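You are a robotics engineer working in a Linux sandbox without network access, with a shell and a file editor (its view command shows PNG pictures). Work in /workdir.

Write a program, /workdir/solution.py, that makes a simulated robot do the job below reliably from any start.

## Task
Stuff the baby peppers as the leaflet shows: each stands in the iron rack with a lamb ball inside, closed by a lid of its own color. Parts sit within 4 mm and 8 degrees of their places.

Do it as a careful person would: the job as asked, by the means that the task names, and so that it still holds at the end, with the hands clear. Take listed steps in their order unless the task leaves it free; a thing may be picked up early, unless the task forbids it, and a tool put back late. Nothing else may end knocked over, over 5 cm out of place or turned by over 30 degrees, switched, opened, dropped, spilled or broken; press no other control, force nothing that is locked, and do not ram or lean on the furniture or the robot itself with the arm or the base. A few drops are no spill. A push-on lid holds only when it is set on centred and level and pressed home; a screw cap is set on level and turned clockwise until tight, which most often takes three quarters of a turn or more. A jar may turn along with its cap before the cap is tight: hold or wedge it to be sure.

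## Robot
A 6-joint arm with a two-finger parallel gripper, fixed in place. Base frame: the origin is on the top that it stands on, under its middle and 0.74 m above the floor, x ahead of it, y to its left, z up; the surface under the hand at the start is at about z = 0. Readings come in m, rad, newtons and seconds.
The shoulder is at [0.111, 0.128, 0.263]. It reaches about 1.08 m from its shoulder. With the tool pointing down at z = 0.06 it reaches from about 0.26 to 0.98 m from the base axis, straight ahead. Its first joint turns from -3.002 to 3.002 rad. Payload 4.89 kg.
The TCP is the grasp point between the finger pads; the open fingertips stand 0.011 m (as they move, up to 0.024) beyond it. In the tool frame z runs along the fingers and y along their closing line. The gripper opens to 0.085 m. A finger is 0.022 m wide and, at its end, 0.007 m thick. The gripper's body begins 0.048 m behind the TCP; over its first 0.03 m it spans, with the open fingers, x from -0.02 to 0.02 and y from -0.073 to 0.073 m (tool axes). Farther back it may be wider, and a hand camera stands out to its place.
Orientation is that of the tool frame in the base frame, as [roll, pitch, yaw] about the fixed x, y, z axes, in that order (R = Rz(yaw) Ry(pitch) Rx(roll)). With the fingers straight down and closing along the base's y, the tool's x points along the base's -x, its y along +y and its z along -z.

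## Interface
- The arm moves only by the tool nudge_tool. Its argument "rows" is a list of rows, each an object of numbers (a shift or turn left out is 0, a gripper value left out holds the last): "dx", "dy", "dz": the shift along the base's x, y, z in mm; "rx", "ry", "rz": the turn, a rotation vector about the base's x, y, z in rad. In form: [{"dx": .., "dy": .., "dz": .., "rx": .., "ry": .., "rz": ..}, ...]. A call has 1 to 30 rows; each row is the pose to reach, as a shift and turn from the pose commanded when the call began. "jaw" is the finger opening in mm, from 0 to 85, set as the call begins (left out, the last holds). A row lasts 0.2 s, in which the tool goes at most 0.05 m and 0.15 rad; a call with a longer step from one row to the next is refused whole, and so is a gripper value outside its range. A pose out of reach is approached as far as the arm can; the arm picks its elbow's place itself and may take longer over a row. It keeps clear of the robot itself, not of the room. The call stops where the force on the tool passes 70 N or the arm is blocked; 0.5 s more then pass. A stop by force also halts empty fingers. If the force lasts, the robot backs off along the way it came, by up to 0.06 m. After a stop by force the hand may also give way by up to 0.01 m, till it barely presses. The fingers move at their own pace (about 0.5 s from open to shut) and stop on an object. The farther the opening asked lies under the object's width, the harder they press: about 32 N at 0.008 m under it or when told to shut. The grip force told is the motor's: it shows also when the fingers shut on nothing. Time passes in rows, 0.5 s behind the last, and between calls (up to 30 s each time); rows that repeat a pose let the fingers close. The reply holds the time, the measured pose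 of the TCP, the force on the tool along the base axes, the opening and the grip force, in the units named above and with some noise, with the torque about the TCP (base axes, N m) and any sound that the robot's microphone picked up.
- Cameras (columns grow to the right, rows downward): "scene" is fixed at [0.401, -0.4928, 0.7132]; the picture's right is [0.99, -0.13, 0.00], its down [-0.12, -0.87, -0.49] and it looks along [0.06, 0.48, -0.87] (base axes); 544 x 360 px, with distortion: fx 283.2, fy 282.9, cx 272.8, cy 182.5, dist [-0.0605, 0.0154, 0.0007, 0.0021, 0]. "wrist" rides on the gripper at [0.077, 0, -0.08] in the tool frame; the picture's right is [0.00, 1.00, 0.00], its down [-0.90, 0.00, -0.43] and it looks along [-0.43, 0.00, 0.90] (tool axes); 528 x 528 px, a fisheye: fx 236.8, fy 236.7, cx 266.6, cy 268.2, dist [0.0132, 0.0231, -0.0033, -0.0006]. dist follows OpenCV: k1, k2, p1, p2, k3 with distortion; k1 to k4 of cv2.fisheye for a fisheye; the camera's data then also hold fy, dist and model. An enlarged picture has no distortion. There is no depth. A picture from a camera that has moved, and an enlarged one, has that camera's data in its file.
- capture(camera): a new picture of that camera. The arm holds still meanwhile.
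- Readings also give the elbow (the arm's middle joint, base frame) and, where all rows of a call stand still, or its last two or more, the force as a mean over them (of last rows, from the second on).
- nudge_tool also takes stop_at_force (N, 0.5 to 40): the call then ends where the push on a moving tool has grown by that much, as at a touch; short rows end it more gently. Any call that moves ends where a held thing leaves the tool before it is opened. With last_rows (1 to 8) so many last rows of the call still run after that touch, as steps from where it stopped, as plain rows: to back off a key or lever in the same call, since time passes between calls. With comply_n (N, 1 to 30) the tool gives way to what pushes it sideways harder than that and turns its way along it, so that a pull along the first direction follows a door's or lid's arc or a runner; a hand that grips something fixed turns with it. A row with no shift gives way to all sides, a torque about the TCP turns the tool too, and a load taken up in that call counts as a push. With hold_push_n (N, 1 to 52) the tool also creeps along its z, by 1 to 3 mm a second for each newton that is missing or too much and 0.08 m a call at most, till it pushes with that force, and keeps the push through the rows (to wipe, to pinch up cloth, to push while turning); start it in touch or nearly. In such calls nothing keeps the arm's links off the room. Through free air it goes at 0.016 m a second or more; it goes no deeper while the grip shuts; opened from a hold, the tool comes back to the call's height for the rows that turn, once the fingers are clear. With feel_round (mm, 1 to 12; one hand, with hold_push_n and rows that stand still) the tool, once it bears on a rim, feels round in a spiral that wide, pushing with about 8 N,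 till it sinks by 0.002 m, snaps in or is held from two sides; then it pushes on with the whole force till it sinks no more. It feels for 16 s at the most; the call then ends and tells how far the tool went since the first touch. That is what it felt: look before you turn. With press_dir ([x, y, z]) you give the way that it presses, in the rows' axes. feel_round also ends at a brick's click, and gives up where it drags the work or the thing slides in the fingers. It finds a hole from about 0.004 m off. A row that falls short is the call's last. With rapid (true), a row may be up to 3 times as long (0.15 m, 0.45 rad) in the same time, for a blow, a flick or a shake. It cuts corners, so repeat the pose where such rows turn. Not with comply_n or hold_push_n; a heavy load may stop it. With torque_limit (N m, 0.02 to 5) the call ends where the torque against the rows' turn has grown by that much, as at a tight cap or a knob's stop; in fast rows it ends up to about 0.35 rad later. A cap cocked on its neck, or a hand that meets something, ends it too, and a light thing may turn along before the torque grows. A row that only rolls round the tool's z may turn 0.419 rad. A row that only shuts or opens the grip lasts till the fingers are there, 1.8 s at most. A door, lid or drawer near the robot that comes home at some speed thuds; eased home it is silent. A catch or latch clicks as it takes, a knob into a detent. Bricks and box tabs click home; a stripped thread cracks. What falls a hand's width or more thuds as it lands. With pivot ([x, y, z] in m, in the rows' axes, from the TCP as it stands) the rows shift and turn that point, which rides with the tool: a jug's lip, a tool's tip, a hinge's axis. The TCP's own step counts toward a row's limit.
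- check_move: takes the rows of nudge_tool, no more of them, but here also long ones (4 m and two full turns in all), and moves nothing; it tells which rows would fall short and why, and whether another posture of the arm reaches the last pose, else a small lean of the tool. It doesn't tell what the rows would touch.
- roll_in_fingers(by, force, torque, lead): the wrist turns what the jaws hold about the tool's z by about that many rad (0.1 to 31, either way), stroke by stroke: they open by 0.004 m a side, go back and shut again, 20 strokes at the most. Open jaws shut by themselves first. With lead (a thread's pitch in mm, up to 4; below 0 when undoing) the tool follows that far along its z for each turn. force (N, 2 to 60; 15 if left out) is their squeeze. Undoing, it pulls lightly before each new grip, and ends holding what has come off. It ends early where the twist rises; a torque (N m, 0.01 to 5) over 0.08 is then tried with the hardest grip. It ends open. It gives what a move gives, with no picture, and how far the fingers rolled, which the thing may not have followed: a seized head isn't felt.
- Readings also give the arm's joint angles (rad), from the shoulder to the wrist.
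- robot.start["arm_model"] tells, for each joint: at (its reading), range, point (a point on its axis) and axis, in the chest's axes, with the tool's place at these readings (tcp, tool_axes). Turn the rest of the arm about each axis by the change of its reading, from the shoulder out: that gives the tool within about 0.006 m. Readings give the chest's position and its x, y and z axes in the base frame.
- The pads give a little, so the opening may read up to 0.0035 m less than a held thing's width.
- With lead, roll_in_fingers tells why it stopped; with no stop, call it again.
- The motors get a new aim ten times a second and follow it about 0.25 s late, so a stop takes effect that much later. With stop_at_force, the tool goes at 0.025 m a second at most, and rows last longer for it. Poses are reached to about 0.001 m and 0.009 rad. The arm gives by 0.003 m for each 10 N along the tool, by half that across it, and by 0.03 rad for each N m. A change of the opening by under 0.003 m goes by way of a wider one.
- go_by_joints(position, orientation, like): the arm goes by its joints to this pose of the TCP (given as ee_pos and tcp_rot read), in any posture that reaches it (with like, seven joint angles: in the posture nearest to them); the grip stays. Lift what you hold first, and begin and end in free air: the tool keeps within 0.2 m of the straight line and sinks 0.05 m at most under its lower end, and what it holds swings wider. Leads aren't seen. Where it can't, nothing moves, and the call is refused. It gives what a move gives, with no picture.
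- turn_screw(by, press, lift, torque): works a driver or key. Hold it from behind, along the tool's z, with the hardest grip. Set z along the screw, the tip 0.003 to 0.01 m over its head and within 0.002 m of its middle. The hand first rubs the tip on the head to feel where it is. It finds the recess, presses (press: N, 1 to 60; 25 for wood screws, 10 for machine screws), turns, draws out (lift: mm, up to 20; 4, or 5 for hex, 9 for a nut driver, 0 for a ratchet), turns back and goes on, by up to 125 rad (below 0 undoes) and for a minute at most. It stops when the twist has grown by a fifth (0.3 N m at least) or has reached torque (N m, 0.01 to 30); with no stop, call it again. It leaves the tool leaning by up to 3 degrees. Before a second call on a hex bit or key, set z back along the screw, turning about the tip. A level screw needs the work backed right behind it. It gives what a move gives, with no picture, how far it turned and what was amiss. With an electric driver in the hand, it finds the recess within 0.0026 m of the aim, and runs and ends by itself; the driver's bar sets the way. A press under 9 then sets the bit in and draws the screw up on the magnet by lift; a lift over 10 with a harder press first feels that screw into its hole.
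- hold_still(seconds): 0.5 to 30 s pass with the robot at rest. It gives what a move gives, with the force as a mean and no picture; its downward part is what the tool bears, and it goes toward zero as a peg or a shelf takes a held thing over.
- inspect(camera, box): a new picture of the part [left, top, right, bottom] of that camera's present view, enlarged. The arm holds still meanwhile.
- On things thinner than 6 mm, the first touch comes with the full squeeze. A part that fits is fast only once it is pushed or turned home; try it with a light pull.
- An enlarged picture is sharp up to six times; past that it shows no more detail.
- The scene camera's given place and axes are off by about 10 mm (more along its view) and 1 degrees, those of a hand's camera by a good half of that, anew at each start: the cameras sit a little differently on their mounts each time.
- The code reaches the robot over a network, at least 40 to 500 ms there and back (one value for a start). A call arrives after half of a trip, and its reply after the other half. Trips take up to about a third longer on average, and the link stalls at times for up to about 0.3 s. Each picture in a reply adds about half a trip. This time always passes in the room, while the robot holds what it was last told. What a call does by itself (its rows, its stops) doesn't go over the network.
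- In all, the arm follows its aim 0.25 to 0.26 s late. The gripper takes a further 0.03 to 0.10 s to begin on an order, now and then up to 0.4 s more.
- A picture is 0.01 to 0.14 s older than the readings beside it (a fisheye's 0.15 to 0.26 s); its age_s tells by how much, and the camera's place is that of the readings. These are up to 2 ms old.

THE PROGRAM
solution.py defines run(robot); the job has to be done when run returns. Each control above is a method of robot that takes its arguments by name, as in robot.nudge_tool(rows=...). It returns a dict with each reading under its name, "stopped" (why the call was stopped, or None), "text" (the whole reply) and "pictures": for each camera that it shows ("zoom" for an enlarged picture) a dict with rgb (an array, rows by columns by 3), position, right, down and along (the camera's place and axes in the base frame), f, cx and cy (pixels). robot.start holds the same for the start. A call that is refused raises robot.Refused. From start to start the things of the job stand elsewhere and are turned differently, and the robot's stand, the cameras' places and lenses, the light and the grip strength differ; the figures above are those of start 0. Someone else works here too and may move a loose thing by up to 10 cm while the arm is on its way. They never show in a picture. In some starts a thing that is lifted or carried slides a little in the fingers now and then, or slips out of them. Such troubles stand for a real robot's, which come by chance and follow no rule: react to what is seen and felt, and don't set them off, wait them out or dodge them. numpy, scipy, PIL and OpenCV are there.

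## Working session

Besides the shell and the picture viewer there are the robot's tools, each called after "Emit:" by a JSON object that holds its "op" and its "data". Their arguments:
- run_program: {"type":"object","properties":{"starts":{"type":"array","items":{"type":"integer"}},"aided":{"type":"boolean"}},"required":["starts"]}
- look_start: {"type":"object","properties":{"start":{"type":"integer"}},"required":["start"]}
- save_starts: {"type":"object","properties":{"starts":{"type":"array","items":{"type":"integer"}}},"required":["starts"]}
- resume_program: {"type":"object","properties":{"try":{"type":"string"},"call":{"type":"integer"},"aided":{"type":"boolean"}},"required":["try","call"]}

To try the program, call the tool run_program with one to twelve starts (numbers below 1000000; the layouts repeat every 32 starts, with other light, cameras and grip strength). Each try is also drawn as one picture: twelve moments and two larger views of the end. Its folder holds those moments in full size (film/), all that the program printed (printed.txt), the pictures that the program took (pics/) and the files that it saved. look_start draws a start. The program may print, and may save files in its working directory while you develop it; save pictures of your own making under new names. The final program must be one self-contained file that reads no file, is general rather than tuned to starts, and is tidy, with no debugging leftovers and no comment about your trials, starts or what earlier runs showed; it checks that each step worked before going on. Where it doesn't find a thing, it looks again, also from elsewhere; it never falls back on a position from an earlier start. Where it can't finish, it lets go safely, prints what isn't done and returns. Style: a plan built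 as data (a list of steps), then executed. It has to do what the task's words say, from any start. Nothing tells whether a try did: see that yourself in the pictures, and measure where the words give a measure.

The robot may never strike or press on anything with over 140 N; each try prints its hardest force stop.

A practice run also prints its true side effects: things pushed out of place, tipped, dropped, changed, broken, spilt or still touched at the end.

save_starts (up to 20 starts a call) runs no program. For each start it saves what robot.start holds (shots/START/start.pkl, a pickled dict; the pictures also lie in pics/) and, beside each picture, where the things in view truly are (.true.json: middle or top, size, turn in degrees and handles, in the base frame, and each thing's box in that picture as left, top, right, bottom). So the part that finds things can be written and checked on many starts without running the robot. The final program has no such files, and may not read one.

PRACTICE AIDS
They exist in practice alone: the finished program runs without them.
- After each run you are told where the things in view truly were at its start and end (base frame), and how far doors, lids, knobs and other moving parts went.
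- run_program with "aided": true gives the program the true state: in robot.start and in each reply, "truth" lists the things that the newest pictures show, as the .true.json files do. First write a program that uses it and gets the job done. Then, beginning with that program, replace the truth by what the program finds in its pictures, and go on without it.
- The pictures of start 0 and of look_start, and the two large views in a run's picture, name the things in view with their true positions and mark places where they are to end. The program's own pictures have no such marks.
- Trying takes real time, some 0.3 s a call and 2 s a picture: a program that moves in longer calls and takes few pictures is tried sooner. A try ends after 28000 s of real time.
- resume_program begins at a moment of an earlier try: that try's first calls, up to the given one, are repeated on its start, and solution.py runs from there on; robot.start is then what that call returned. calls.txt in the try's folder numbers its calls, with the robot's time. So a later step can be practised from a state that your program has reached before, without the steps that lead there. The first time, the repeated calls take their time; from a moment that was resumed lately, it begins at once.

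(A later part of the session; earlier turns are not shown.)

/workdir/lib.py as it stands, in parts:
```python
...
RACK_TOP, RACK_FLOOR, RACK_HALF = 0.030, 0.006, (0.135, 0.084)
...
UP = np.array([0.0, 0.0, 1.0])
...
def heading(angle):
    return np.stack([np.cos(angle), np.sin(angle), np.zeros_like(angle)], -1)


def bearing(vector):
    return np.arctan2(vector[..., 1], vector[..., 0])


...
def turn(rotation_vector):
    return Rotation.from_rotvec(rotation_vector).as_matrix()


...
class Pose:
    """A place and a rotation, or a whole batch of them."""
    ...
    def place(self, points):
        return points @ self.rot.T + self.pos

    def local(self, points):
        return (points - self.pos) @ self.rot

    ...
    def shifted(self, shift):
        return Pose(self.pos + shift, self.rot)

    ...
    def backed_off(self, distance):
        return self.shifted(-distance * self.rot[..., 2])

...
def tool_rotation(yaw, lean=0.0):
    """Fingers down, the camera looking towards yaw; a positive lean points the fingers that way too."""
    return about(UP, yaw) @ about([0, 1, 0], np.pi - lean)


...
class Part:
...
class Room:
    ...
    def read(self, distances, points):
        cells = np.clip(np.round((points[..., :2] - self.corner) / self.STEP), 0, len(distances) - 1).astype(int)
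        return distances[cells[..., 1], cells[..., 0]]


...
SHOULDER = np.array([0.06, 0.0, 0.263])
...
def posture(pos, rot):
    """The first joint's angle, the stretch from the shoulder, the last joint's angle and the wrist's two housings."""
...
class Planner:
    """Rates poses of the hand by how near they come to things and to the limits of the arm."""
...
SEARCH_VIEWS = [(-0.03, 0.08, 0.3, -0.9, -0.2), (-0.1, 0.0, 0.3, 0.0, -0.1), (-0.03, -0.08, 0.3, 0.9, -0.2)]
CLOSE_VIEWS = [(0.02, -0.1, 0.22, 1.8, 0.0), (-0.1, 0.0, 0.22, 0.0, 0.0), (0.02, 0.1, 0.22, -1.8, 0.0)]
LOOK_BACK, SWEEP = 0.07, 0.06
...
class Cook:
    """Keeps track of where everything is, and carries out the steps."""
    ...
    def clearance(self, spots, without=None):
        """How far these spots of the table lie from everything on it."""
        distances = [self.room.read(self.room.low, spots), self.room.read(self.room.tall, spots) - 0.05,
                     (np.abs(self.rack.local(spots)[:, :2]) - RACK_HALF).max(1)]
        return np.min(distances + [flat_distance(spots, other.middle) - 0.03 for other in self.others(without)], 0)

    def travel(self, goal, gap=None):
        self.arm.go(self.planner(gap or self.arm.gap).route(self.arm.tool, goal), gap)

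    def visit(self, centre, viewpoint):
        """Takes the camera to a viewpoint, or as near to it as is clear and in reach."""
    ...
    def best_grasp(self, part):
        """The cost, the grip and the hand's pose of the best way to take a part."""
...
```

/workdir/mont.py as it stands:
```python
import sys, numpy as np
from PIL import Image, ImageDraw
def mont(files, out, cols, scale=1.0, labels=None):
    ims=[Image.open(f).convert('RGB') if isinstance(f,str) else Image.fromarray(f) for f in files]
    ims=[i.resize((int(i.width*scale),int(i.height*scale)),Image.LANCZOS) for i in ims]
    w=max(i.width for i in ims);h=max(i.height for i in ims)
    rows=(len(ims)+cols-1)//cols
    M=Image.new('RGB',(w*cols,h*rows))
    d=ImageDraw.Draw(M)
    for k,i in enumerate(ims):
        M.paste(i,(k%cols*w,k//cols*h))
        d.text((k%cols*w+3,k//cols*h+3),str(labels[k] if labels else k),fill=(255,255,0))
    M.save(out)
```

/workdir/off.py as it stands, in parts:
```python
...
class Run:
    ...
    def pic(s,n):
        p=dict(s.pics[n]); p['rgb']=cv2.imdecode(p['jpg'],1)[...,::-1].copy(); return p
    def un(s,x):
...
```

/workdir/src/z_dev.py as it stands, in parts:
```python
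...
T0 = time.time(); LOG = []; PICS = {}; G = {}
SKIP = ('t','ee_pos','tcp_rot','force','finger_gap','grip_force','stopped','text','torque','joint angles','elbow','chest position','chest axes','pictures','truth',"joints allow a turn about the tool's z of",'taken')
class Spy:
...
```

```bash
cd /workdir; for d in runs/020*; do echo "== $d drops $(grep -c DROP $d/printed.txt)"; grep -v '^$' $d/printed.txt | grep -vE '^--|^   \[|^   grasp|^TRUE|^DROP|dropped by hook' | cut -c1-150; done
```

```text
== runs/020_start0 drops 12
yellow pepper at hole 2: it is not where it was
SWEEP 189 yellow pepper [ 0.714 -0.373  0.023] tilt 81 -> [ 0.662 -0.343  0.023] tool [ 0.69  -0.352  0.087]
yellow pepper at hole 5: the fingers did not get hold of it
SWEEP 215 yellow pepper [ 0.7   -0.367  0.022] tilt 81 -> [ 0.742 -0.409  0.022] tool [ 0.748 -0.404  0.08 ]
yellow pepper at hole 5: the fingers did not get hold of it
   !! call 216 t 479.8 stopped in row 16: the arm was blocked; the commanded pose i [0.7339, -0.375, 0.1734] 0.0804
   ?? call 216 {'the wrist leant on something, up to 42 N': '', 'hardest press of base, trunk or arm so far': '37 N', 'stops so far': 1}
yellow pepper at hole 5: the move was stopped: stopped in row 16: the arm was blocked; the commanded pose is now the measured one
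   ?? call 217 {'hardest press of base, trunk or arm so far': '37 N', 'stops so far': 1}
   ?? call 219 {'hardest press of base, trunk or arm so far': '37 N', 'stops so far': 1}
   ?? call 221 {'hardest press of base, trunk or arm so far': '37 N', 'stops so far': 1}
   ?? call 223 {'hardest press of base, trunk or arm so far': '37 N', 'stops so far': 1}
   ?? call 225 {'hardest press of base, trunk or arm so far': '37 N', 'stops so far': 1}
   ?? call 227 {'hardest press of base, trunk or arm so far': '37 N', 'stops so far': 1}
   ?? call 229 {'hardest press of base, trunk or arm so far': '37 N', 'stops so far': 1}
   ?? call 231 {'hardest press of base, trunk or arm so far': '37 N', 'stops so far': 1}
   ?? call 233 {'hardest press of base, trunk or arm so far': '37 N', 'stops so far': 1}
   ?? call 234 {'hardest press of base, trunk or arm so far': '37 N', 'stops so far': 1}
   ?? call 235 {'hardest press of base, trunk or arm so far': '37 N', 'stops so far': 1}
   ?? call 236 {'hardest press of base, trunk or arm so far': '37 N', 'stops so far': 1}
   ?? call 237 {'hardest press of base, trunk or arm so far': '37 N', 'stops so far': 1}
   ?? call 238 {'hardest press of base, trunk or arm so far': '37 N', 'stops so far': 1}
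   ?? call 240 {'hardest press of base, trunk or arm so far': '37 N', 'stops so far': 1}
   ?? call 241 {'hardest press of base, trunk or arm so far': '37 N', 'stops so far': 1}
   ?? call 242 {'hardest press of base, trunk or arm so far': '37 N', 'stops so far': 1}
   ?? call 243 {'hardest press of base, trunk or arm so far': '37 N', 'stops so far': 1}
   ?? call 244 {'hardest press of base, trunk or arm so far': '37 N', 'stops so far': 1}
SWEEP 244 yellow pepper [ 0.736 -0.411  0.022] tilt 80 -> [ 0.751 -0.353  0.022] tool [ 0.752 -0.352  0.084]
yellow pepper at hole 5: the fingers did not get hold of it
   ?? call 245 {'hardest press of base, trunk or arm so far': '37 N', 'stops so far': 1}
   ?? call 247 {'hardest press of base, trunk or arm so far': '37 N', 'stops so far': 1}
   ?? call 249 {'hardest press of base, trunk or arm so far': '37 N', 'stops so far': 1}
   ?? call 251 {'hardest press of base, trunk or arm so far': '37 N', 'stops so far': 1}
   ?? call 253 {'hardest press of base, trunk or arm so far': '37 N', 'stops so far': 1}
   ?? call 255 {'hardest press of base, trunk or arm so far': '37 N', 'stops so far': 1}
   ?? call 257 {'hardest press of base, trunk or arm so far': '37 N', 'stops so far': 1}
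   ?? call 259 {'hardest press of base, trunk or arm so far': '37 N', 'stops so far': 1}
   ?? call 260 {'hardest press of base, trunk or arm so far': '37 N', 'stops so far': 1}
   ?? call 261 {'hardest press of base, trunk or arm so far': '37 N', 'stops so far': 1}
   ?? call 262 {'hardest press of base, trunk or arm so far': '37 N', 'stops so far': 1}
   ?? call 263 {'hardest press of base, trunk or arm so far': '37 N', 'stops so far': 1}
   ?? call 264 {'hardest press of base, trunk or arm so far': '37 N', 'stops so far': 1}
   ?? call 266 {'hardest press of base, trunk or arm so far': '37 N', 'stops so far': 1}
   ?? call 267 {'hardest press of base, trunk or arm so far': '37 N', 'stops so far': 1}
   ?? call 268 {'hardest press of base, trunk or arm so far': '37 N', 'stops so far': 1}
   ?? call 269 {'hardest press of base, trunk or arm so far': '37 N', 'stops so far': 1}
   ?? call 270 {'hardest press of base, trunk or arm so far': '37 N', 'stops so far': 1}
SWEEP 270 yellow pepper [ 0.735 -0.361  0.022] tilt 80 -> [ 0.735 -0.421  0.022] tool [ 0.732 -0.42   0.088]
yellow pepper at hole 5: the fingers did not get hold of it
   ?? call 271 {'hardest press of base, trunk or arm so far': '37 N', 'stops so far': 1}
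   ?? call 273 {'hardest press of base, trunk or arm so far': '37 N', 'stops so far': 1}
   ?? call 275 {'hardest press of base, trunk or arm so far': '37 N', 'stops so far': 1}
   ?? call 277 {'hardest press of base, trunk or arm so far': '37 N', 'stops so far': 1}
   ?? call 279 {'hardest press of base, trunk or arm so far': '37 N', 'stops so far': 1}
   ?? call 281 {'hardest press of base, trunk or arm so far': '37 N', 'stops so far': 1}
   ?? call 283 {'hardest press of base, trunk or arm so far': '37 N', 'stops so far': 1}
   ?? call 285 {'hardest press of base, trunk or arm so far': '37 N', 'stops so far': 1}
   ?? call 286 {'hardest press of base, trunk or arm so far': '37 N', 'stops so far': 1}
   ?? call 287 {'hardest press of base, trunk or arm so far': '37 N', 'stops so far': 1}
   ?? call 288 {'hardest press of base, trunk or arm so far': '37 N', 'stops so far': 1}
   ?? call 289 {'hardest press of base, trunk or arm so far': '37 N', 'stops so far': 1}
   ?? call 290 {'hardest press of base, trunk or arm so far': '37 N', 'stops so far': 1}
   ?? call 291 {'hardest press of base, trunk or arm so far': '37 N', 'stops so far': 1}
   ?? call 292 {'hardest press of base, trunk or arm so far': '37 N', 'stops so far': 1}
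   ?? call 294 {'hardest press of base, trunk or arm so far': '37 N', 'stops so far': 1}
   ?? call 296 {'hardest press of base, trunk or arm so far': '37 N', 'stops so far': 1}
   ?? call 298 {'hardest press of base, trunk or arm so far': '37 N', 'stops so far': 1}
   ?? call 300 {'hardest press of base, trunk or arm so far': '37 N', 'stops so far': 1}
   ?? call 302 {'hardest press of base, trunk or arm so far': '37 N', 'stops so far': 1}
   ?? call 304 {'hardest press of base, trunk or arm so far': '37 N', 'stops so far': 1}
   ?? call 306 {'hardest press of base, trunk or arm so far': '37 N', 'stops so far': 1}
   ?? call 307 {'hardest press of base, trunk or arm so far': '37 N', 'stops so far': 1}
   ?? call 308 {'hardest press of base, trunk or arm so far': '37 N', 'stops so far': 1}
   ?? call 309 {'hardest press of base, trunk or arm so far': '37 N', 'stops so far': 1}
   ?? call 310 {'hardest press of base, trunk or arm so far': '37 N', 'stops so far': 1}
   ?? call 311 {'hardest press of base, trunk or arm so far': '37 N', 'stops so far': 1}
   ?? call 312 {'hardest press of base, trunk or arm so far': '37 N', 'stops so far': 1}
   ?? call 313 {'hardest press of base, trunk or arm so far': '37 N', 'stops so far': 1}
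   ?? call 314 {'hardest press of base, trunk or arm so far': '37 N', 'stops so far': 1}
   ?? call 315 {'hardest press of base, trunk or arm so far': '37 N', 'stops so far': 1}
   ?? call 317 {'hardest press of base, trunk or arm so far': '37 N', 'stops so far': 1}
   ?? call 319 {'hardest press of base, trunk or arm so far': '37 N', 'stops so far': 1}
   ?? call 321 {'hardest press of base, trunk or arm so far': '37 N', 'stops so far': 1}
   ?? call 323 {'hardest press of base, trunk or arm so far': '37 N', 'stops so far': 1}
   ?? call 325 {'hardest press of base, trunk or arm so far': '37 N', 'stops so far': 1}
   ?? call 327 {'hardest press of base, trunk or arm so far': '37 N', 'stops so far': 1}
   ?? call 329 {'hardest press of base, trunk or arm so far': '37 N', 'stops so far': 1}
   ?? call 330 {'hardest press of base, trunk or arm so far': '37 N', 'stops so far': 1}
   ?? call 331 {'hardest press of base, trunk or arm so far': '37 N', 'stops so far': 1}
   ?? call 332 {'hardest press of base, trunk or arm so far': '37 N', 'stops so far': 1}
   ?? call 333 {'hardest press of base, trunk or arm so far': '37 N', 'stops so far': 1}
   ?? call 334 {'hardest press of base, trunk or arm so far': '37 N', 'stops so far': 1}
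   ?? call 335 {'hardest press of base, trunk or arm so far': '37 N', 'stops so far': 1}
   ?? call 336 {'hardest press of base, trunk or arm so far': '37 N', 'stops so far': 1}
   ?? call 337 {'hardest press of base, trunk or arm so far': '37 N', 'stops so far': 1}
   ?? call 338 {'hardest press of base, trunk or arm so far': '37 N', 'stops so far': 1}
   ?? call 340 {'hardest press of base, trunk or arm so far': '37 N', 'stops so far': 1}
   ?? call 342 {'hardest press of base, trunk or arm so far': '37 N', 'stops so far': 1}
   ?? call 344 {'hardest press of base, trunk or arm so far': '37 N', 'stops so far': 1}
   ?? call 346 {'hardest press of base, trunk or arm so far': '37 N', 'stops so far': 1}
   ?? call 348 {'hardest press of base, trunk or arm so far': '37 N', 'stops so far': 1}
   ?? call 350 {'hardest press of base, trunk or arm so far': '37 N', 'stops so far': 1}
   ?? call 352 {'hardest press of base, trunk or arm so far': '37 N', 'stops so far': 1}
   ?? call 353 {'hardest press of base, trunk or arm so far': '37 N', 'stops so far': 1}
   ?? call 354 {'hardest press of base, trunk or arm so far': '37 N', 'stops so far': 1}
   ?? call 355 {'hardest press of base, trunk or arm so far': '37 N', 'stops so far': 1}
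   ?? call 356 {'hardest press of base, trunk or arm so far': '37 N', 'stops so far': 1}
   ?? call 357 {'hardest press of base, trunk or arm so far': '37 N', 'stops so far': 1}
   ?? call 358 {'hardest press of base, trunk or arm so far': '37 N', 'stops so far': 1}
   ?? call 359 {'hardest press of base, trunk or arm so far': '37 N', 'stops so far': 1}
   ?? call 361 {'hardest press of base, trunk or arm so far': '37 N', 'stops so far': 1}
   ?? call 363 {'hardest press of base, trunk or arm so far': '37 N', 'stops so far': 1}
   ?? call 365 {'hardest press of base, trunk or arm so far': '37 N', 'stops so far': 1}
   ?? call 367 {'hardest press of base, trunk or arm so far': '37 N', 'stops so far': 1}
   ?? call 369 {'hardest press of base, trunk or arm so far': '37 N', 'stops so far': 1}
   ?? call 371 {'hardest press of base, trunk or arm so far': '37 N', 'stops so far': 1}
   ?? call 373 {'hardest press of base, trunk or arm so far': '37 N', 'stops so far': 1}
   ?? call 374 {'hardest press of base, trunk or arm so far': '37 N', 'stops so far': 1}
   ?? call 375 {'hardest press of base, trunk or arm so far': '37 N', 'stops so far': 1}
   ?? call 376 {'hardest press of base, trunk or arm so far': '37 N', 'stops so far': 1}
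   ?? call 377 {'hardest press of base, trunk or arm so far': '37 N', 'stops so far': 1}
   ?? call 378 {'hardest press of base, trunk or arm so far': '37 N', 'stops so far': 1}
   ?? call 379 {'hardest press of base, trunk or arm so far': '37 N', 'stops so far': 1}
   ?? call 380 {'hardest press of base, trunk or arm so far': '37 N', 'stops so far': 1}
   ?? call 381 {'hardest press of base, trunk or arm so far': '37 N', 'stops so far': 1}
   ?? call 382 {'hardest press of base, trunk or arm so far': '37 N', 'stops so far': 1}
   ?? call 384 {'hardest press of base, trunk or arm so far': '37 N', 'stops so far': 1}
   ?? call 386 {'hardest press of base, trunk or arm so far': '37 N', 'stops so far': 1}
   ?? call 388 {'hardest press of base, trunk or arm so far': '37 N', 'stops so far': 1}
   ?? call 390 {'hardest press of base, trunk or arm so far': '37 N', 'stops so far': 1}
   ?? call 392 {'hardest press of base, trunk or arm so far': '37 N', 'stops so far': 1}
   ?? call 394 {'hardest press of base, trunk or arm so far': '37 N', 'stops so far': 1}
   ?? call 396 {'hardest press of base, trunk or arm so far': '37 N', 'stops so far': 1}
   ?? call 397 {'hardest press of base, trunk or arm so far': '37 N', 'stops so far': 1}
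   ?? call 398 {'hardest press of base, trunk or arm so far': '37 N', 'stops so far': 1}
   ?? call 399 {'hardest press of base, trunk or arm so far': '37 N', 'stops so far': 1}
   ?? call 400 {'hardest press of base, trunk or arm so far': '37 N', 'stops so far': 1}
   ?? call 402 {'hardest press of base, trunk or arm so far': '37 N', 'stops so far': 1}
   ?? call 403 {'hardest press of base, trunk or arm so far': '37 N', 'stops so far': 1}
   ?? call 404 {'hardest press of base, trunk or arm so far': '37 N', 'stops so far': 1}
   ?? call 405 {'hardest press of base, trunk or arm so far': '37 N', 'stops so far': 1}
   ?? call 406 {'hardest press of base, trunk or arm so far': '37 N', 'stops so far': 1}
   ?? call 407 {'hardest press of base, trunk or arm so far': '37 N', 'stops so far': 1}
   ?? call 408 {'hardest press of base, trunk or arm so far': '37 N', 'stops so far': 1}
   ?? call 409 {'hardest press of base, trunk or arm so far': '37 N', 'stops so far': 1}
   ?? call 411 {'hardest press of base, trunk or arm so far': '37 N', 'stops so far': 1}
green pepper at hole 6: it is not where it was
   ?? call 413 {'hardest press of base, trunk or arm so far': '37 N', 'stops so far': 1}
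   ?? call 415 {'hardest press of base, trunk or arm so far': '37 N', 'stops so far': 1}
   ?? call 417 {'hardest press of base, trunk or arm so far': '37 N', 'stops so far': 1}
   ?? call 419 {'hardest press of base, trunk or arm so far': '37 N', 'stops so far': 1}
   ?? call 421 {'hardest press of base, trunk or arm so far': '37 N', 'stops so far': 1}
   ?? call 423 {'hardest press of base, trunk or arm so far': '37 N', 'stops so far': 1}
   ?? call 425 {'hardest press of base, trunk or arm so far': '37 N', 'stops so far': 1}
   ?? call 426 {'hardest press of base, trunk or arm so far': '37 N', 'stops so far': 1}
   ?? call 428 {'hardest press of base, trunk or arm so far': '37 N', 'stops so far': 1}
   ?? call 430 {'hardest press of base, trunk or arm so far': '37 N', 'stops so far': 1}
   ?? call 432 {'hardest press of base, trunk or arm so far': '37 N', 'stops so far': 1}
   ?? call 434 {'hardest press of base, trunk or arm so far': '37 N', 'stops so far': 1}
   ?? call 435 {'hardest press of base, trunk or arm so far': '37 N', 'stops so far': 1}
   ?? call 436 {'hardest press of base, trunk or arm so far': '37 N', 'stops so far': 1}
   ?? call 437 {'hardest press of base, trunk or arm so far': '37 N', 'stops so far': 1}
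   ?? call 438 {'hardest press of base, trunk or arm so far': '37 N', 'stops so far': 1}
   ?? call 439 {'hardest press of base, trunk or arm so far': '37 N', 'stops so far': 1}
   ?? call 440 {'hardest press of base, trunk or arm so far': '37 N', 'stops so far': 1}
   ?? call 441 {'hardest press of base, trunk or arm so far': '37 N', 'stops so far': 1}
   ?? call 442 {'hardest press of base, trunk or arm so far': '37 N', 'stops so far': 1}
   ?? call 444 {'hardest press of base, trunk or arm so far': '37 N', 'stops so far': 1}
< truncated lines 171-433 >
...t press of base, trunk or arm so far': '37 N', 'stops so far': 1}
   ?? call 800 {'hardest press of base, trunk or arm so far': '37 N', 'stops so far': 1}
   ?? call 801 {'hardest press of base, trunk or arm so far': '37 N', 'stops so far': 1}
   ?? call 802 {'hardest press of base, trunk or arm so far': '37 N', 'stops so far': 1}
   ?? call 803 {'hardest press of base, trunk or arm so far': '37 N', 'stops so far': 1}
   ?? call 804 {'hardest press of base, trunk or arm so far': '37 N', 'stops so far': 1}
   ?? call 806 {'hardest press of base, trunk or arm so far': '37 N', 'stops so far': 1}
   ?? call 808 {'hardest press of base, trunk or arm so far': '37 N', 'stops so far': 1}
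   ?? call 810 {'hardest press of base, trunk or arm so far': '37 N', 'stops so far': 1}
   ?? call 812 {'hardest press of base, trunk or arm so far': '37 N', 'stops so far': 1}
   ?? call 814 {'hardest press of base, trunk or arm so far': '37 N', 'stops so far': 1}
   ?? call 816 {'hardest press of base, trunk or arm so far': '37 N', 'stops so far': 1}
   ?? call 818 {'hardest press of base, trunk or arm so far': '37 N', 'stops so far': 1}
   ?? call 819 {'hardest press of base, trunk or arm so far': '37 N', 'stops so far': 1}
   ?? call 820 {'hardest press of base, trunk or arm so far': '37 N', 'stops so far': 1}
   ?? call 821 {'hardest press of base, trunk or arm so far': '37 N', 'stops so far': 1}
   ?? call 822 {'hardest press of base, trunk or arm so far': '37 N', 'stops so far': 1}
   ?? call 823 {'hardest press of base, trunk or arm so far': '37 N', 'stops so far': 1}
   ?? call 824 {'hardest press of base, trunk or arm so far': '37 N', 'stops so far': 1}
   ?? call 825 {'hardest press of base, trunk or arm so far': '37 N', 'stops so far': 1}
   ?? call 826 {'hardest press of base, trunk or arm so far': '37 N', 'stops so far': 1}
   ?? call 827 {'hardest press of base, trunk or arm so far': '37 N', 'stops so far': 1}
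   ?? call 829 {'hardest press of base, trunk or arm so far': '37 N', 'stops so far': 1}
   ?? call 831 {'hardest press of base, trunk or arm so far': '37 N', 'stops so far': 1}
   ?? call 833 {'hardest press of base, trunk or arm so far': '37 N', 'stops so far': 1}
   ?? call 835 {'hardest press of base, trunk or arm so far': '37 N', 'stops so far': 1}
   ?? call 837 {'hardest press of base, trunk or arm so far': '37 N', 'stops so far': 1}
   ?? call 839 {'hardest press of base, trunk or arm so far': '37 N', 'stops so far': 1}
   ?? call 841 {'hardest press of base, trunk or arm so far': '37 N', 'stops so far': 1}
   ?? call 842 {'hardest press of base, trunk or arm so far': '37 N', 'stops so far': 1}
   ?? call 843 {'hardest press of base, trunk or arm so far': '37 N', 'stops so far': 1}
   ?? call 844 {'hardest press of base, trunk or arm so far': '37 N', 'stops so far': 1}
   ?? call 845 {'hardest press of base, trunk or arm so far': '37 N', 'stops so far': 1}
   ?? call 846 {'hardest press of base, trunk or arm so far': '37 N', 'stops so far': 1}
   ?? call 847 {'hardest press of base, trunk or arm so far': '37 N', 'stops so far': 1}
   ?? call 848 {'hardest press of base, trunk or arm so far': '37 N', 'stops so far': 1}
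   ?? call 849 {'hardest press of base, trunk or arm so far': '37 N', 'stops so far': 1}
   ?? call 850 {'hardest press of base, trunk or arm so far': '37 N', 'stops so far': 1}
   ?? call 852 {'hardest press of base, trunk or arm so far': '37 N', 'stops so far': 1}
   ?? call 854 {'hardest press of base, trunk or arm so far': '37 N', 'stops so far': 1}
   ?? call 856 {'hardest press of base, trunk or arm so far': '37 N', 'stops so far': 1}
   ?? call 858 {'hardest press of base, trunk or arm so far': '37 N', 'stops so far': 1}
   ?? call 860 {'hardest press of base, trunk or arm so far': '37 N', 'stops so far': 1}
   ?? call 862 {'hardest press of base, trunk or arm so far': '37 N', 'stops so far': 1}
   ?? call 864 {'hardest press of base, trunk or arm so far': '37 N', 'stops so far': 1}
   ?? call 865 {'hardest press of base, trunk or arm so far': '37 N', 'stops so far': 1}
   ?? call 866 {'hardest press of base, trunk or arm so far': '37 N', 'stops so far': 1}
   ?? call 867 {'hardest press of base, trunk or arm so far': '37 N', 'stops so far': 1}
   ?? call 868 {'hardest press of base, trunk or arm so far': '37 N', 'stops so far': 1}
   ?? call 869 {'hardest press of base, trunk or arm so far': '37 N', 'stops so far': 1}
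   ?? call 870 {'hardest press of base, trunk or arm so far': '37 N', 'stops so far': 1}
   ?? call 871 {'hardest press of base, trunk or arm so far': '37 N', 'stops so far': 1}
   ?? call 872 {'hardest press of base, trunk or arm so far': '37 N', 'stops so far': 1}
   ?? call 873 {'hardest press of base, trunk or arm so far': '37 N', 'stops so far': 1}
   ?? call 875 {'hardest press of base, trunk or arm so far': '37 N', 'stops so far': 1}
   ?? call 877 {'hardest press of base, trunk or arm so far': '37 N', 'stops so far': 1}
   ?? call 879 {'hardest press of base, trunk or arm so far': '37 N', 'stops so far': 1}
   ?? call 881 {'hardest press of base, trunk or arm so far': '37 N', 'stops so far': 1}
   ?? call 883 {'hardest press of base, trunk or arm so far': '37 N', 'stops so far': 1}
   ?? call 885 {'hardest press of base, trunk or arm so far': '37 N', 'stops so far': 1}
   ?? call 887 {'hardest press of base, trunk or arm so far': '37 N', 'stops so far': 1}
   ?? call 888 {'hardest press of base, trunk or arm so far': '37 N', 'stops so far': 1}
   ?? call 889 {'hardest press of base, trunk or arm so far': '37 N', 'stops so far': 1}
   ?? call 890 {'hardest press of base, trunk or arm so far': '37 N', 'stops so far': 1}
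   ?? call 891 {'hardest press of base, trunk or arm so far': '37 N', 'stops so far': 1}
   ?? call 892 {'hardest press of base, trunk or arm so far': '37 N', 'stops so far': 1}
   ?? call 893 {'hardest press of base, trunk or arm so far': '37 N', 'stops so far': 1}
   ?? call 895 {'hardest press of base, trunk or arm so far': '37 N', 'stops so far': 1}
   ?? call 897 {'hardest press of base, trunk or arm so far': '37 N', 'stops so far': 1}
   ?? call 899 {'hardest press of base, trunk or arm so far': '37 N', 'stops so far': 1}
   ?? call 901 {'hardest press of base, trunk or arm so far': '37 N', 'stops so far': 1}
   ?? call 903 {'hardest press of base, trunk or arm so far': '37 N', 'stops so far': 1}
   ?? call 905 {'hardest press of base, trunk or arm so far': '37 N', 'stops so far': 1}
   ?? call 907 {'hardest press of base, trunk or arm so far': '37 N', 'stops so far': 1}
   ?? call 908 {'hardest press of base, trunk or arm so far': '37 N', 'stops so far': 1}
   ?? call 909 {'hardest press of base, trunk or arm so far': '37 N', 'stops so far': 1}
   ?? call 910 {'hardest press of base, trunk or arm so far': '37 N', 'stops so far': 1}
   ?? call 912 {'hardest press of base, trunk or arm so far': '37 N', 'stops so far': 1}
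   ?? call 913 {'hardest press of base, trunk or arm so far': '37 N', 'stops so far': 1}
   ?? call 914 {'hardest press of base, trunk or arm so far': '37 N', 'stops so far': 1}
   ?? call 915 {'hardest press of base, trunk or arm so far': '37 N', 'stops so far': 1}
   ?? call 916 {'hardest press of base, trunk or arm so far': '37 N', 'stops so far': 1}
   ?? call 917 {'hardest press of base, trunk or arm so far': '37 N', 'stops so far': 1}
   ?? call 918 {'hardest press of base, trunk or arm so far': '37 N', 'stops so far': 1}
   ?? call 919 {'hardest press of base, trunk or arm so far': '37 N', 'stops so far': 1}
   ?? call 921 {'hardest press of base, trunk or arm so far': '37 N', 'stops so far': 1}
   ?? call 923 {'hardest press of base, trunk or arm so far': '37 N', 'stops so far': 1}
   ?? call 924 {'hardest press of base, trunk or arm so far': '37 N', 'stops so far': 1}
   ?? call 925 {'hardest press of base, trunk or arm so far': '37 N', 'stops so far': 1}
   ?? call 926 {'hardest press of base, trunk or arm so far': '37 N', 'stops so far': 1}
   ?? call 928 {'hardest press of base, trunk or arm so far': '37 N', 'stops so far': 1}
   ?? call 929 {'hardest press of base, trunk or arm so far': '37 N', 'stops so far': 1}
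   ?? call 930 {'hardest press of base, trunk or arm so far': '37 N', 'stops so far': 1}
   ?? call 931 {'hardest press of base, trunk or arm so far': '37 N', 'stops so far': 1}
   ?? call 932 {'hardest press of base, trunk or arm so far': '37 N', 'stops so far': 1}
   ?? call 933 {'hardest press of base, trunk or arm so far': '37 N', 'stops so far': 1}
   ?? call 934 {'hardest press of base, trunk or arm so far': '37 N', 'stops so far': 1}
   ?? call 935 {'hardest press of base, trunk or arm so far': '37 N', 'stops so far': 1}
   ?? call 937 {'hardest press of base, trunk or arm so far': '37 N', 'stops so far': 1}
   ?? call 939 {'hardest press of base, trunk or arm so far': '37 N', 'stops so far': 1}
   ?? call 940 {'hardest press of base, trunk or arm so far': '37 N', 'stops so far': 1}
   ?? call 941 {'hardest press of base, trunk or arm so far': '37 N', 'stops so far': 1}
   ?? call 942 {'hardest press of base, trunk or arm so far': '37 N', 'stops so far': 1}
   ?? call 943 {'hardest press of base, trunk or arm so far': '37 N', 'stops so far': 1}
   ?? call 944 {'heard': 'thud', 'hardest press of base, trunk or arm so far': '37 N', 'stops so far': 1}
   ?? call 945 {'hardest press of base, trunk or arm so far': '37 N', 'stops so far': 1}
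   ?? call 946 {'hardest press of base, trunk or arm so far': '37 N', 'stops so far': 1}
   ?? call 948 {'hardest press of base, trunk or arm so far': '37 N', 'stops so far': 1}
   ?? call 950 {'hardest press of base, trunk or arm so far': '37 N', 'stops so far': 1}
   ?? call 952 {'hardest press of base, trunk or arm so far': '37 N', 'stops so far': 1}
   ?? call 954 {'hardest press of base, trunk or arm so far': '37 N', 'stops so far': 1}
   ?? call 956 {'hardest press of base, trunk or arm so far': '37 N', 'stops so far': 1}
   ?? call 958 {'hardest press of base, trunk or arm so far': '37 N', 'stops so far': 1}
   ?? call 960 {'hardest press of base, trunk or arm so far': '37 N', 'stops so far': 1}
   ?? call 961 {'hardest press of base, trunk or arm so far': '37 N', 'stops so far': 1}
   ?? call 962 {'hardest press of base, trunk or arm so far': '37 N', 'stops so far': 1}
   ?? call 963 {'hardest press of base, trunk or arm so far': '37 N', 'stops so far': 1}
   ?? call 964 {'hardest press of base, trunk or arm so far': '37 N', 'stops so far': 1}
   ?? call 965 {'hardest press of base, trunk or arm so far': '37 N', 'stops so far': 1}
   ?? call 967 {'hardest press of base, trunk or arm so far': '37 N', 'stops so far': 1}
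   ?? call 968 {'hardest press of base, trunk or arm so far': '37 N', 'stops so far': 1}
   ?? call 969 {'hardest press of base, trunk or arm so far': '37 N', 'stops so far': 1}
   ?? call 970 {'hardest press of base, trunk or arm so far': '37 N', 'stops so far': 1}
   ?? call 971 {'hardest press of base, trunk or arm so far': '37 N', 'stops so far': 1}
   ?? call 972 {'hardest press of base, trunk or arm so far': '37 N', 'stops so far': 1}
   ?? call 973 {'hardest press of base, trunk or arm so far': '37 N', 'stops so far': 1}
   ?? call 975 {'hardest press of base, trunk or arm so far': '37 N', 'stops so far': 1}
   ?? call 977 {'hardest press of base, trunk or arm so far': '37 N', 'stops so far': 1}
   ?? call 979 {'hardest press of base, trunk or arm so far': '37 N', 'stops so far': 1}
   ?? call 981 {'hardest press of base, trunk or arm so far': '37 N', 'stops so far': 1}
   ?? call 983 {'hardest press of base, trunk or arm so far': '37 N', 'stops so far': 1}
   ?? call 985 {'hardest press of base, trunk or arm so far': '37 N', 'stops so far': 1}
   ?? call 987 {'hardest press of base, trunk or arm so far': '37 N', 'stops so far': 1}
All six peppers are stuffed and closed.
calls 987 t 2164.3 real 1393 cpu 101 fmax 3.9
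== runs/020_start13 drops 12
SWEEP 214 green pepper [0.492 0.808 0.024] tilt 80 -> [0.434 0.824 0.024] tool [0.432 0.819 0.085]
green pepper at hole 1: the fingers did not get hold of it
   ?? call 438 {'heard': 'thud'}
yellow lid at hole 2: it has turned in the fingers
   ?? call 618 {'heard': 'thud'}
All six peppers are stuffed and closed.
calls 657 t 1455.5 real 981 cpu 65 fmax 3.2
== runs/020_start18 drops 12
   ?? call 28 {'heard': 'thud'}
red pepper at hole 3: row 3 steps farther than a row can; nothing moved
red pepper at hole 3: row 3 steps farther than a row can; nothing moved
red pepper at hole 3: row 3 steps farther than a row can; nothing moved
red pepper at hole 3: row 3 steps farther than a row can; nothing moved
red pepper at hole 3: row 3 steps farther than a row can; nothing moved
red pepper at hole 3: row 3 steps farther than a row can; nothing moved
red pepper at hole 3: row 3 steps farther than a row can; nothing moved
red pepper at hole 3: row 3 steps farther than a row can; nothing moved
red pepper at hole 3: row 3 steps farther than a row can; nothing moved
SWEEP 167 yellow pepper [0.439 0.195 0.022] tilt 80 -> [0.454 0.137 0.022] tool [0.454 0.136 0.082]
yellow pepper at hole 2: the fingers did not get hold of it
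SWEEP 290 green pepper [0.802 0.327 0.027] tilt 67 -> [0.844 0.369 0.027] tool [0.845 0.371 0.101]
green pepper at hole 1: the fingers did not get hold of it
   !! call 308 t 708.0 stopped in row 8: the held thing left the tool; the commande [0.7732, 0.3258, 0.127] 0.038
green pepper at hole 1: the move was stopped: stopped in row 8: the held thing left the tool; the commanded pose is now the measured one
yellow lid at hole 5: it is not where it was
   ?? call 721 {'heard': 'thud'}
All six peppers are stuffed and closed.
calls 763 t 1655.1 real 1098 cpu 78 fmax 3.2
== runs/020_start23 drops 12
yellow pepper at hole 5: it is not where it was
yellow pepper at hole 5: row 3 steps farther than a row can; nothing moved
SWEEP 235 green pepper [ 0.127 -0.782  0.022] tilt 80 -> [ 0.085 -0.825  0.022] tool [ 0.084 -0.825  0.098]
green pepper at hole 6: the fingers did not get hold of it
   ?? call 392 {'heard': 'thud'}
   ?? call 591 {'heard': 'thud'}
All six peppers are stuffed and closed.
calls 630 t 1250.6 real 874 cpu 63 fmax 5.7
== runs/020_start4 drops 12
   ?? call 72 {'heard': 'thud'}
yellow pepper at hole 2: it does not sit right
lamb ball at hole 6: the fingers did not get hold of it
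   ?? call 621 {'heard': 'thud'}
   ?? call 870 {'heard': 'thud'}
   ?? call 949 {'heard': 'thud'}
All six peppers are stuffed and closed.
calls 988 t 2004.7 real 1355 cpu 97 fmax 2.8
== runs/020_start9 drops 12
   ?? call 160 {'heard': 'thud'}
SWEEP 261 red pepper [0.681 0.111 0.023] tilt 80 -> [0.623 0.127 0.023] tool [0.622 0.126 0.084]
red pepper at hole 4: the fingers did not get hold of it
   ?? call 415 {'heard': 'thud'}
   ?? call 492 {'heard': 'thud'}
   ?? call 586 {'heard': 'thud'}
   ?? call 621 {'heard': 'thud'}
All six peppers are stuffed and closed.
calls 664 t 1348.7 real 929 cpu 63 fmax 20.0
```

```bash
cd /workdir && sed -i "s/'taken')/'taken','hardest press of base, trunk or arm so far','stops so far')/" src/z_dev.py && grep -v '^$' runs/020_start0/printed.txt | grep -v "?? call" | cut -c1-170 | awk '/-- yellow pepper at hole 5/{f=1} f' | grep -v find_strays | head -36; python3 - <<'E'
from off import *
r=Run('runs/020_start0')
ks=[e['call'] for e in r.log if e['f']=='find_again' and 175<e['call']<290]
ims=[r.pic(k)['rgb'] for k in ks][:8]
ws=[k for k in r.pics if 216<k<223 and 'dist' in r.pics[k]][:2]
mont(ims+[r.pic(k)['rgb'] for k in ws],'v/a.png',5,0.55,labels=ks[:8]+ws)
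E
```

```text
-- yellow pepper at hole 5
   grasp cost 0.01 tilt 0 width 0.049
   [154] look_again/find_again yellow pepper 0.73 at [0.503 0.124 0.029] moved [-1.1 -3.2  0. ] tilt 0 | err [ 0.5 -0.3  0. ] yaw -1 true tilt 0
DROP yellow pepper at hole 5 at [ 0.652 -0.335  0.109]
yellow pepper at hole 5: dropped by hook
   [175] search/find_pose yellow pepper 0.78 at [ 0.714 -0.374  0.023] moved [-45.9  14.9 -25.7] tilt 81 | err [ 0.9 -0.9  0.4] yaw 1 true tilt 80
TRUE [([0.71, -0.372, 0.022], 80)]
   grasp cost 10.17 tilt 7 width 0.049
   [177] look_again/find_again yellow pepper 0.90 at [ 0.713 -0.374  0.023] moved [-0.3  0.2  0. ] tilt 81 | err [ 0.6 -0.7  0.4] yaw 3 true tilt 80
   [184] look_again/find_again yellow pepper 0.91 at [ 0.714 -0.373  0.023] moved [0.4 0.2 0. ] tilt 81 | err [ 1.  -0.5  0.4] yaw 7 true tilt 80
SWEEP 189 yellow pepper [ 0.714 -0.373  0.023] tilt 81 -> [ 0.662 -0.343  0.023] tool [ 0.69  -0.352  0.087]
yellow pepper at hole 5: the fingers did not get hold of it
   [201] search/find_pose yellow pepper 0.85 at [ 0.7   -0.367  0.022] moved [-5.6 -2.1  4.4] tilt 81 | err [ 0.2 -0.5 -0.1] yaw 2 true tilt 80
TRUE [([0.697, -0.365, 0.022], 80)]
   grasp cost 28.08 tilt 19 width 0.049
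   [203] look_again/find_again yellow pepper 0.86 at [ 0.7   -0.367  0.022] moved [-0.3  0.1 -0. ] tilt 81 | err [-0.1 -0.5 -0.1] yaw 1 true tilt 80
   [210] look_again/find_again yellow pepper 0.88 at [ 0.7   -0.367  0.022] moved [0.1 0.  0. ] tilt 81 | err [-0.  -0.4 -0.1] yaw -1 true tilt 80
SWEEP 215 yellow pepper [ 0.7   -0.367  0.022] tilt 81 -> [ 0.742 -0.409  0.022] tool [ 0.748 -0.404  0.08 ]
yellow pepper at hole 5: the fingers did not get hold of it
   !! call 216 t 479.8 stopped in row 16: the arm was blocked; the commanded pose i [0.7339, -0.375, 0.1734] 0.0804
TRUE [([0.697, -0.365, 0.022], 80)]
yellow pepper at hole 5: the move was stopped: stopped in row 16: the arm was blocked; the commanded pose is now the measured one
   [218] look_at_seat/best_fit yellow pepper 0.21 at [ 0.584 -0.197  0.034] moved [-6.2 -1.6 -0.5] tilt 0 
   [230] search/find_pose yellow pepper 0.85 at [ 0.736 -0.412  0.022] moved [-13.9  15.   18.6] tilt 80 | err [-0.1 -0.8 -0.1] yaw -30 true tilt 80
TRUE [([0.535, -0.251, 0.032], 0)]
   grasp cost 13.04 tilt 11 width 0.049
   [232] look_again/find_again yellow pepper 0.90 at [ 0.736 -0.411  0.022] moved [-0.1  0.4  0. ] tilt 80 | err [-0.2 -0.4 -0.1] yaw -30 true tilt 80
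   [239] look_again/find_again yellow pepper 0.90 at [ 0.736 -0.411  0.022] moved [-0.1  0.1 -0. ] tilt 80 | err [-0.3 -0.3 -0.1] yaw -30 true tilt 80
SWEEP 244 yellow pepper [ 0.736 -0.411  0.022] tilt 80 -> [ 0.751 -0.353  0.022] tool [ 0.752 -0.352  0.084]
yellow pepper at hole 5: the fingers did not get hold of it
   [256] search/find_pose yellow pepper 0.79 at [ 0.735 -0.361  0.022] moved [ -9.2  -0.8 -22.7] tilt 80 | err [ 0.3  0.2 -0.2] yaw 8 true tilt 80
TRUE [([0.732, -0.361, 0.022], 80)]
   grasp cost 4.01 tilt 30 width 0.049
   [258] look_again/find_again yellow pepper 0.87 at [ 0.735 -0.361  0.022] moved [-0.1  0.1  0. ] tilt 80 | err [ 0.1  0.3 -0.2] yaw 21 true tilt 80
   [265] look_again/find_again yellow pepper 0.85 at [ 0.735 -0.361  0.022] moved [0.1 0.4 0. ] tilt 80 | err [ 0.2  0.7 -0.2] yaw 11 true tilt 80
SWEEP 270 yellow pepper [ 0.735 -0.361  0.022] tilt 80 -> [ 0.735 -0.421  0.022] tool [ 0.732 -0.42   0.088]
```

View /workdir/v/a.png

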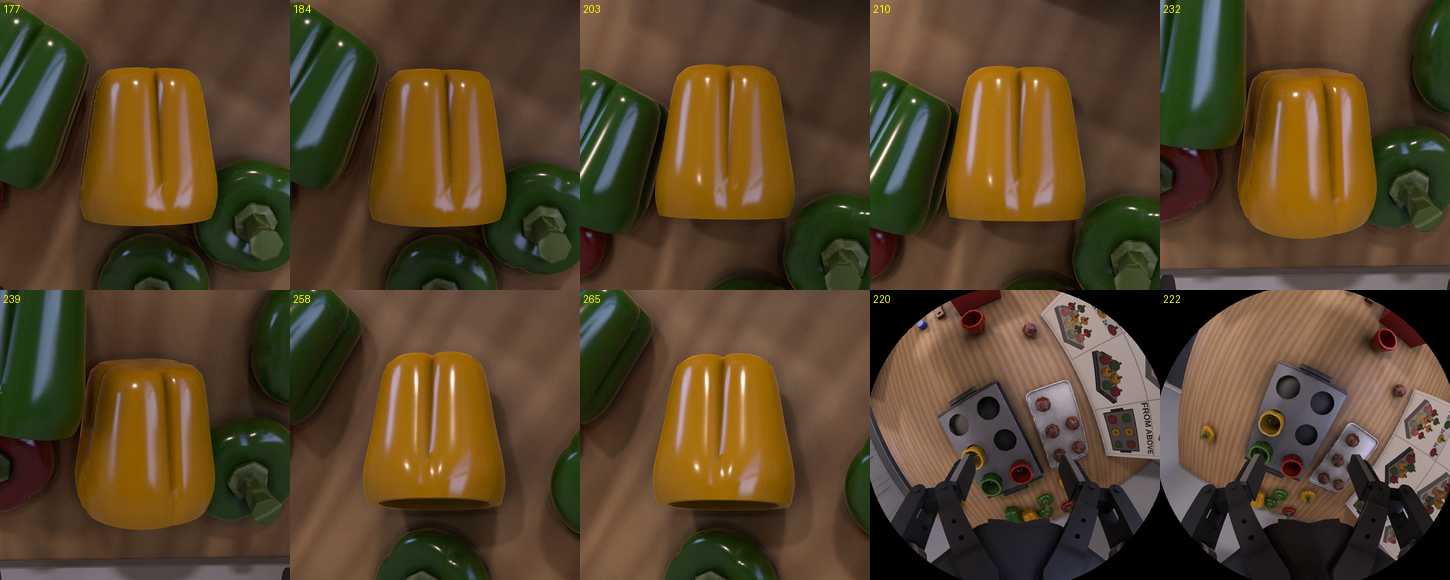

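```bash
cd /workdir && cat > t22.py <<'E'
from off import *
import sys
from multiprocessing import Pool
def setup(d):
    r=Run(d)
    e=[e for e in r.log if e['f']=='find_strays']
    if not e: return None
    room=r.un(e[0]['args'])[4]
    rack=r.un([e for e in r.log if e['f']=='calibrate'][0]['result'])[1]
    parts=r.un([e for e in r.log if e['f']=='find_parts'][0]['result'])
    c=Cook.__new__(Cook); c.rack,c.room,c.held,c.loose,c.placed,c.failed=rack,room,None,parts,{},[]
    return c
class A:
    gap=0.07; mount=Pose(np.array([0.077,0,-0.08]))
    def __init__(s,c): s.c=c; s.tool=None; s.out=[]
    def go(s,way,g=None):
        P=[s.tool]+way; W=Pose(np.array([p.pos for p in P]),np.array([p.rot for p in P]))
        step=np.linalg.norm(np.diff(W.pos,axis=0),axis=1).max(); ang=Rotation.from_matrix(W.rot[1:]@W.rot[:-1].transpose(0,2,1)).magnitude().max()
        pl=Planner(s.gap); _,st,tw,h=posture(W.pos,W.rot)
        cen=np.hstack([W.pos[:,None]+pl.spheres[:,:3]@W.rot.transpose(0,2,1),h]); rad=np.append(pl.spheres[:,3],[.06,.06])
        clear=(s.c.room.read(s.c.room.tall,cen)-rad).min(1)
        s.out.append((step,ang,1000*clear.min(),1000*min(clear[0],clear[-1]),np.abs(tw).max(),np.abs(np.diff(tw)).max(),len(way),st.max()))
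        s.tool=way[-1]
def one(d):
    c=setup(d)
    if not c: return []
    c.arm=a=A(c); rnd=np.random.default_rng(1); a.tool=Pose(SHOULDER+0.4*heading(bearing(c.rack.pos))+0.1*UP,tool_rotation(bearing(c.rack.pos)))
    for k in range(14):
        while True:
            spot=c.rack.place(np.r_[rnd.uniform(-.3,.3),rnd.uniform(-.25,.25),0])
            if c.room.read(c.room.tall,spot)>0.03 and c.clearance(spot[None])[0]>-0.02 and np.any(np.abs(c.rack.local(spot)[:2])>np.add(RACK_HALF,.025)): break
        kind=['pepper','lid'][k%2]; rot=turn(heading(rnd.uniform(0,6.3))*np.radians({'pepper':80,'lid':125}[kind]))
        p=Part(kind,'red',Pose(spot,rot)); p.pose=p.pose.shifted(spot-p.middle); p.pose=p.pose.shifted(-p.bottom*UP)
        c.visit(spot,CLOSE_VIEWS[2]); _,g,grasp=c.best_grasp(p); c.travel(grasp.backed_off(LOOK_BACK))
        for v in SEARCH_VIEWS+CLOSE_VIEWS[:2]: c.visit(spot,v)
    return a.out
if __name__=='__main__':
    t=time.time(); v=np.array(sum(Pool(6).map(one,sorted(glob.glob('runs/020*')+glob.glob('runs/017*'))),[]))
    np.set_printoptions(precision=3)
    print(len(v),'routes',round(time.time()-t),'s; long steps',np.sum((v[:,0]>.049)|(v[:,1]>.148)),'through tall',[(m,int(np.sum((v[:,2]<m)&(v[:,2]<v[:,3]-5)))) for m in (0,-10,-20,-40)],'ends in tall',np.sum(v[:,3]<-5),'twist>3.05',np.sum(v[:,4]>3.05),'wrap',np.sum(v[:,5]>1),'len',v[:,6].mean())
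    print(v[np.argsort(-v[:,0])[:4]]); print(v[np.argsort(v[:,2])[:6]])
E
python3 t22.py; grep -v '^$' runs/020_start18/printed.txt | grep -B5 -m1 "steps farther" | cut -c1-170
```

```text
1176 routes 49 s; long steps 15 through tall [(0, 34), (-10, 26), (-20, 17), (-40, 12)] ends in tall 2 twist>3.05 0 wrap 0 len 17.712585034013607
[[ 0.065  0.115 29.5   29.5    2.372  0.106 15.     0.859]
 [ 0.065  0.115  4.994  4.994  2.372  0.106 15.     0.858]
 [ 0.059  0.106 29.5   29.5    1.451  0.111 13.     0.859]
 [ 0.058  0.114  4.994  4.994  1.451  0.113 20.     0.858]]
[[  0.036   0.12  -99.062  13.37    2.776   0.162  39.      0.634]
 [  0.035   0.152 -88.29   13.37    2.832   0.201  47.      0.642]
 [  0.029   0.135 -80.004  25.022   2.122   0.178  42.      0.766]
 [  0.027   0.149 -74.145  -4.979   2.235   0.187  46.      0.814]
 [  0.034   0.122 -54.999  25.022   1.608   0.172  30.      0.8  ]
 [  0.034   0.136 -54.999  25.022   2.127   0.179  46.      0.801]]
red pepper at hole 3: dropped by hook
   [71] search/find_strays 1 red pepper 0.63 [0.85 0.22 0.02]
   [77] search/find_pose red pepper 0.78 at [0.856 0.222 0.022] moved [-24.7   3.9  25.7] tilt 80 | err [ 0.5  0.2 -0.9] yaw 0 true tilt 80
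TRUE [([0.853, 0.222, 0.022], 80)]
   grasp cost 0.04 tilt 5 width 0.049
red pepper at hole 3: row 3 steps farther than a row can; nothing moved
```

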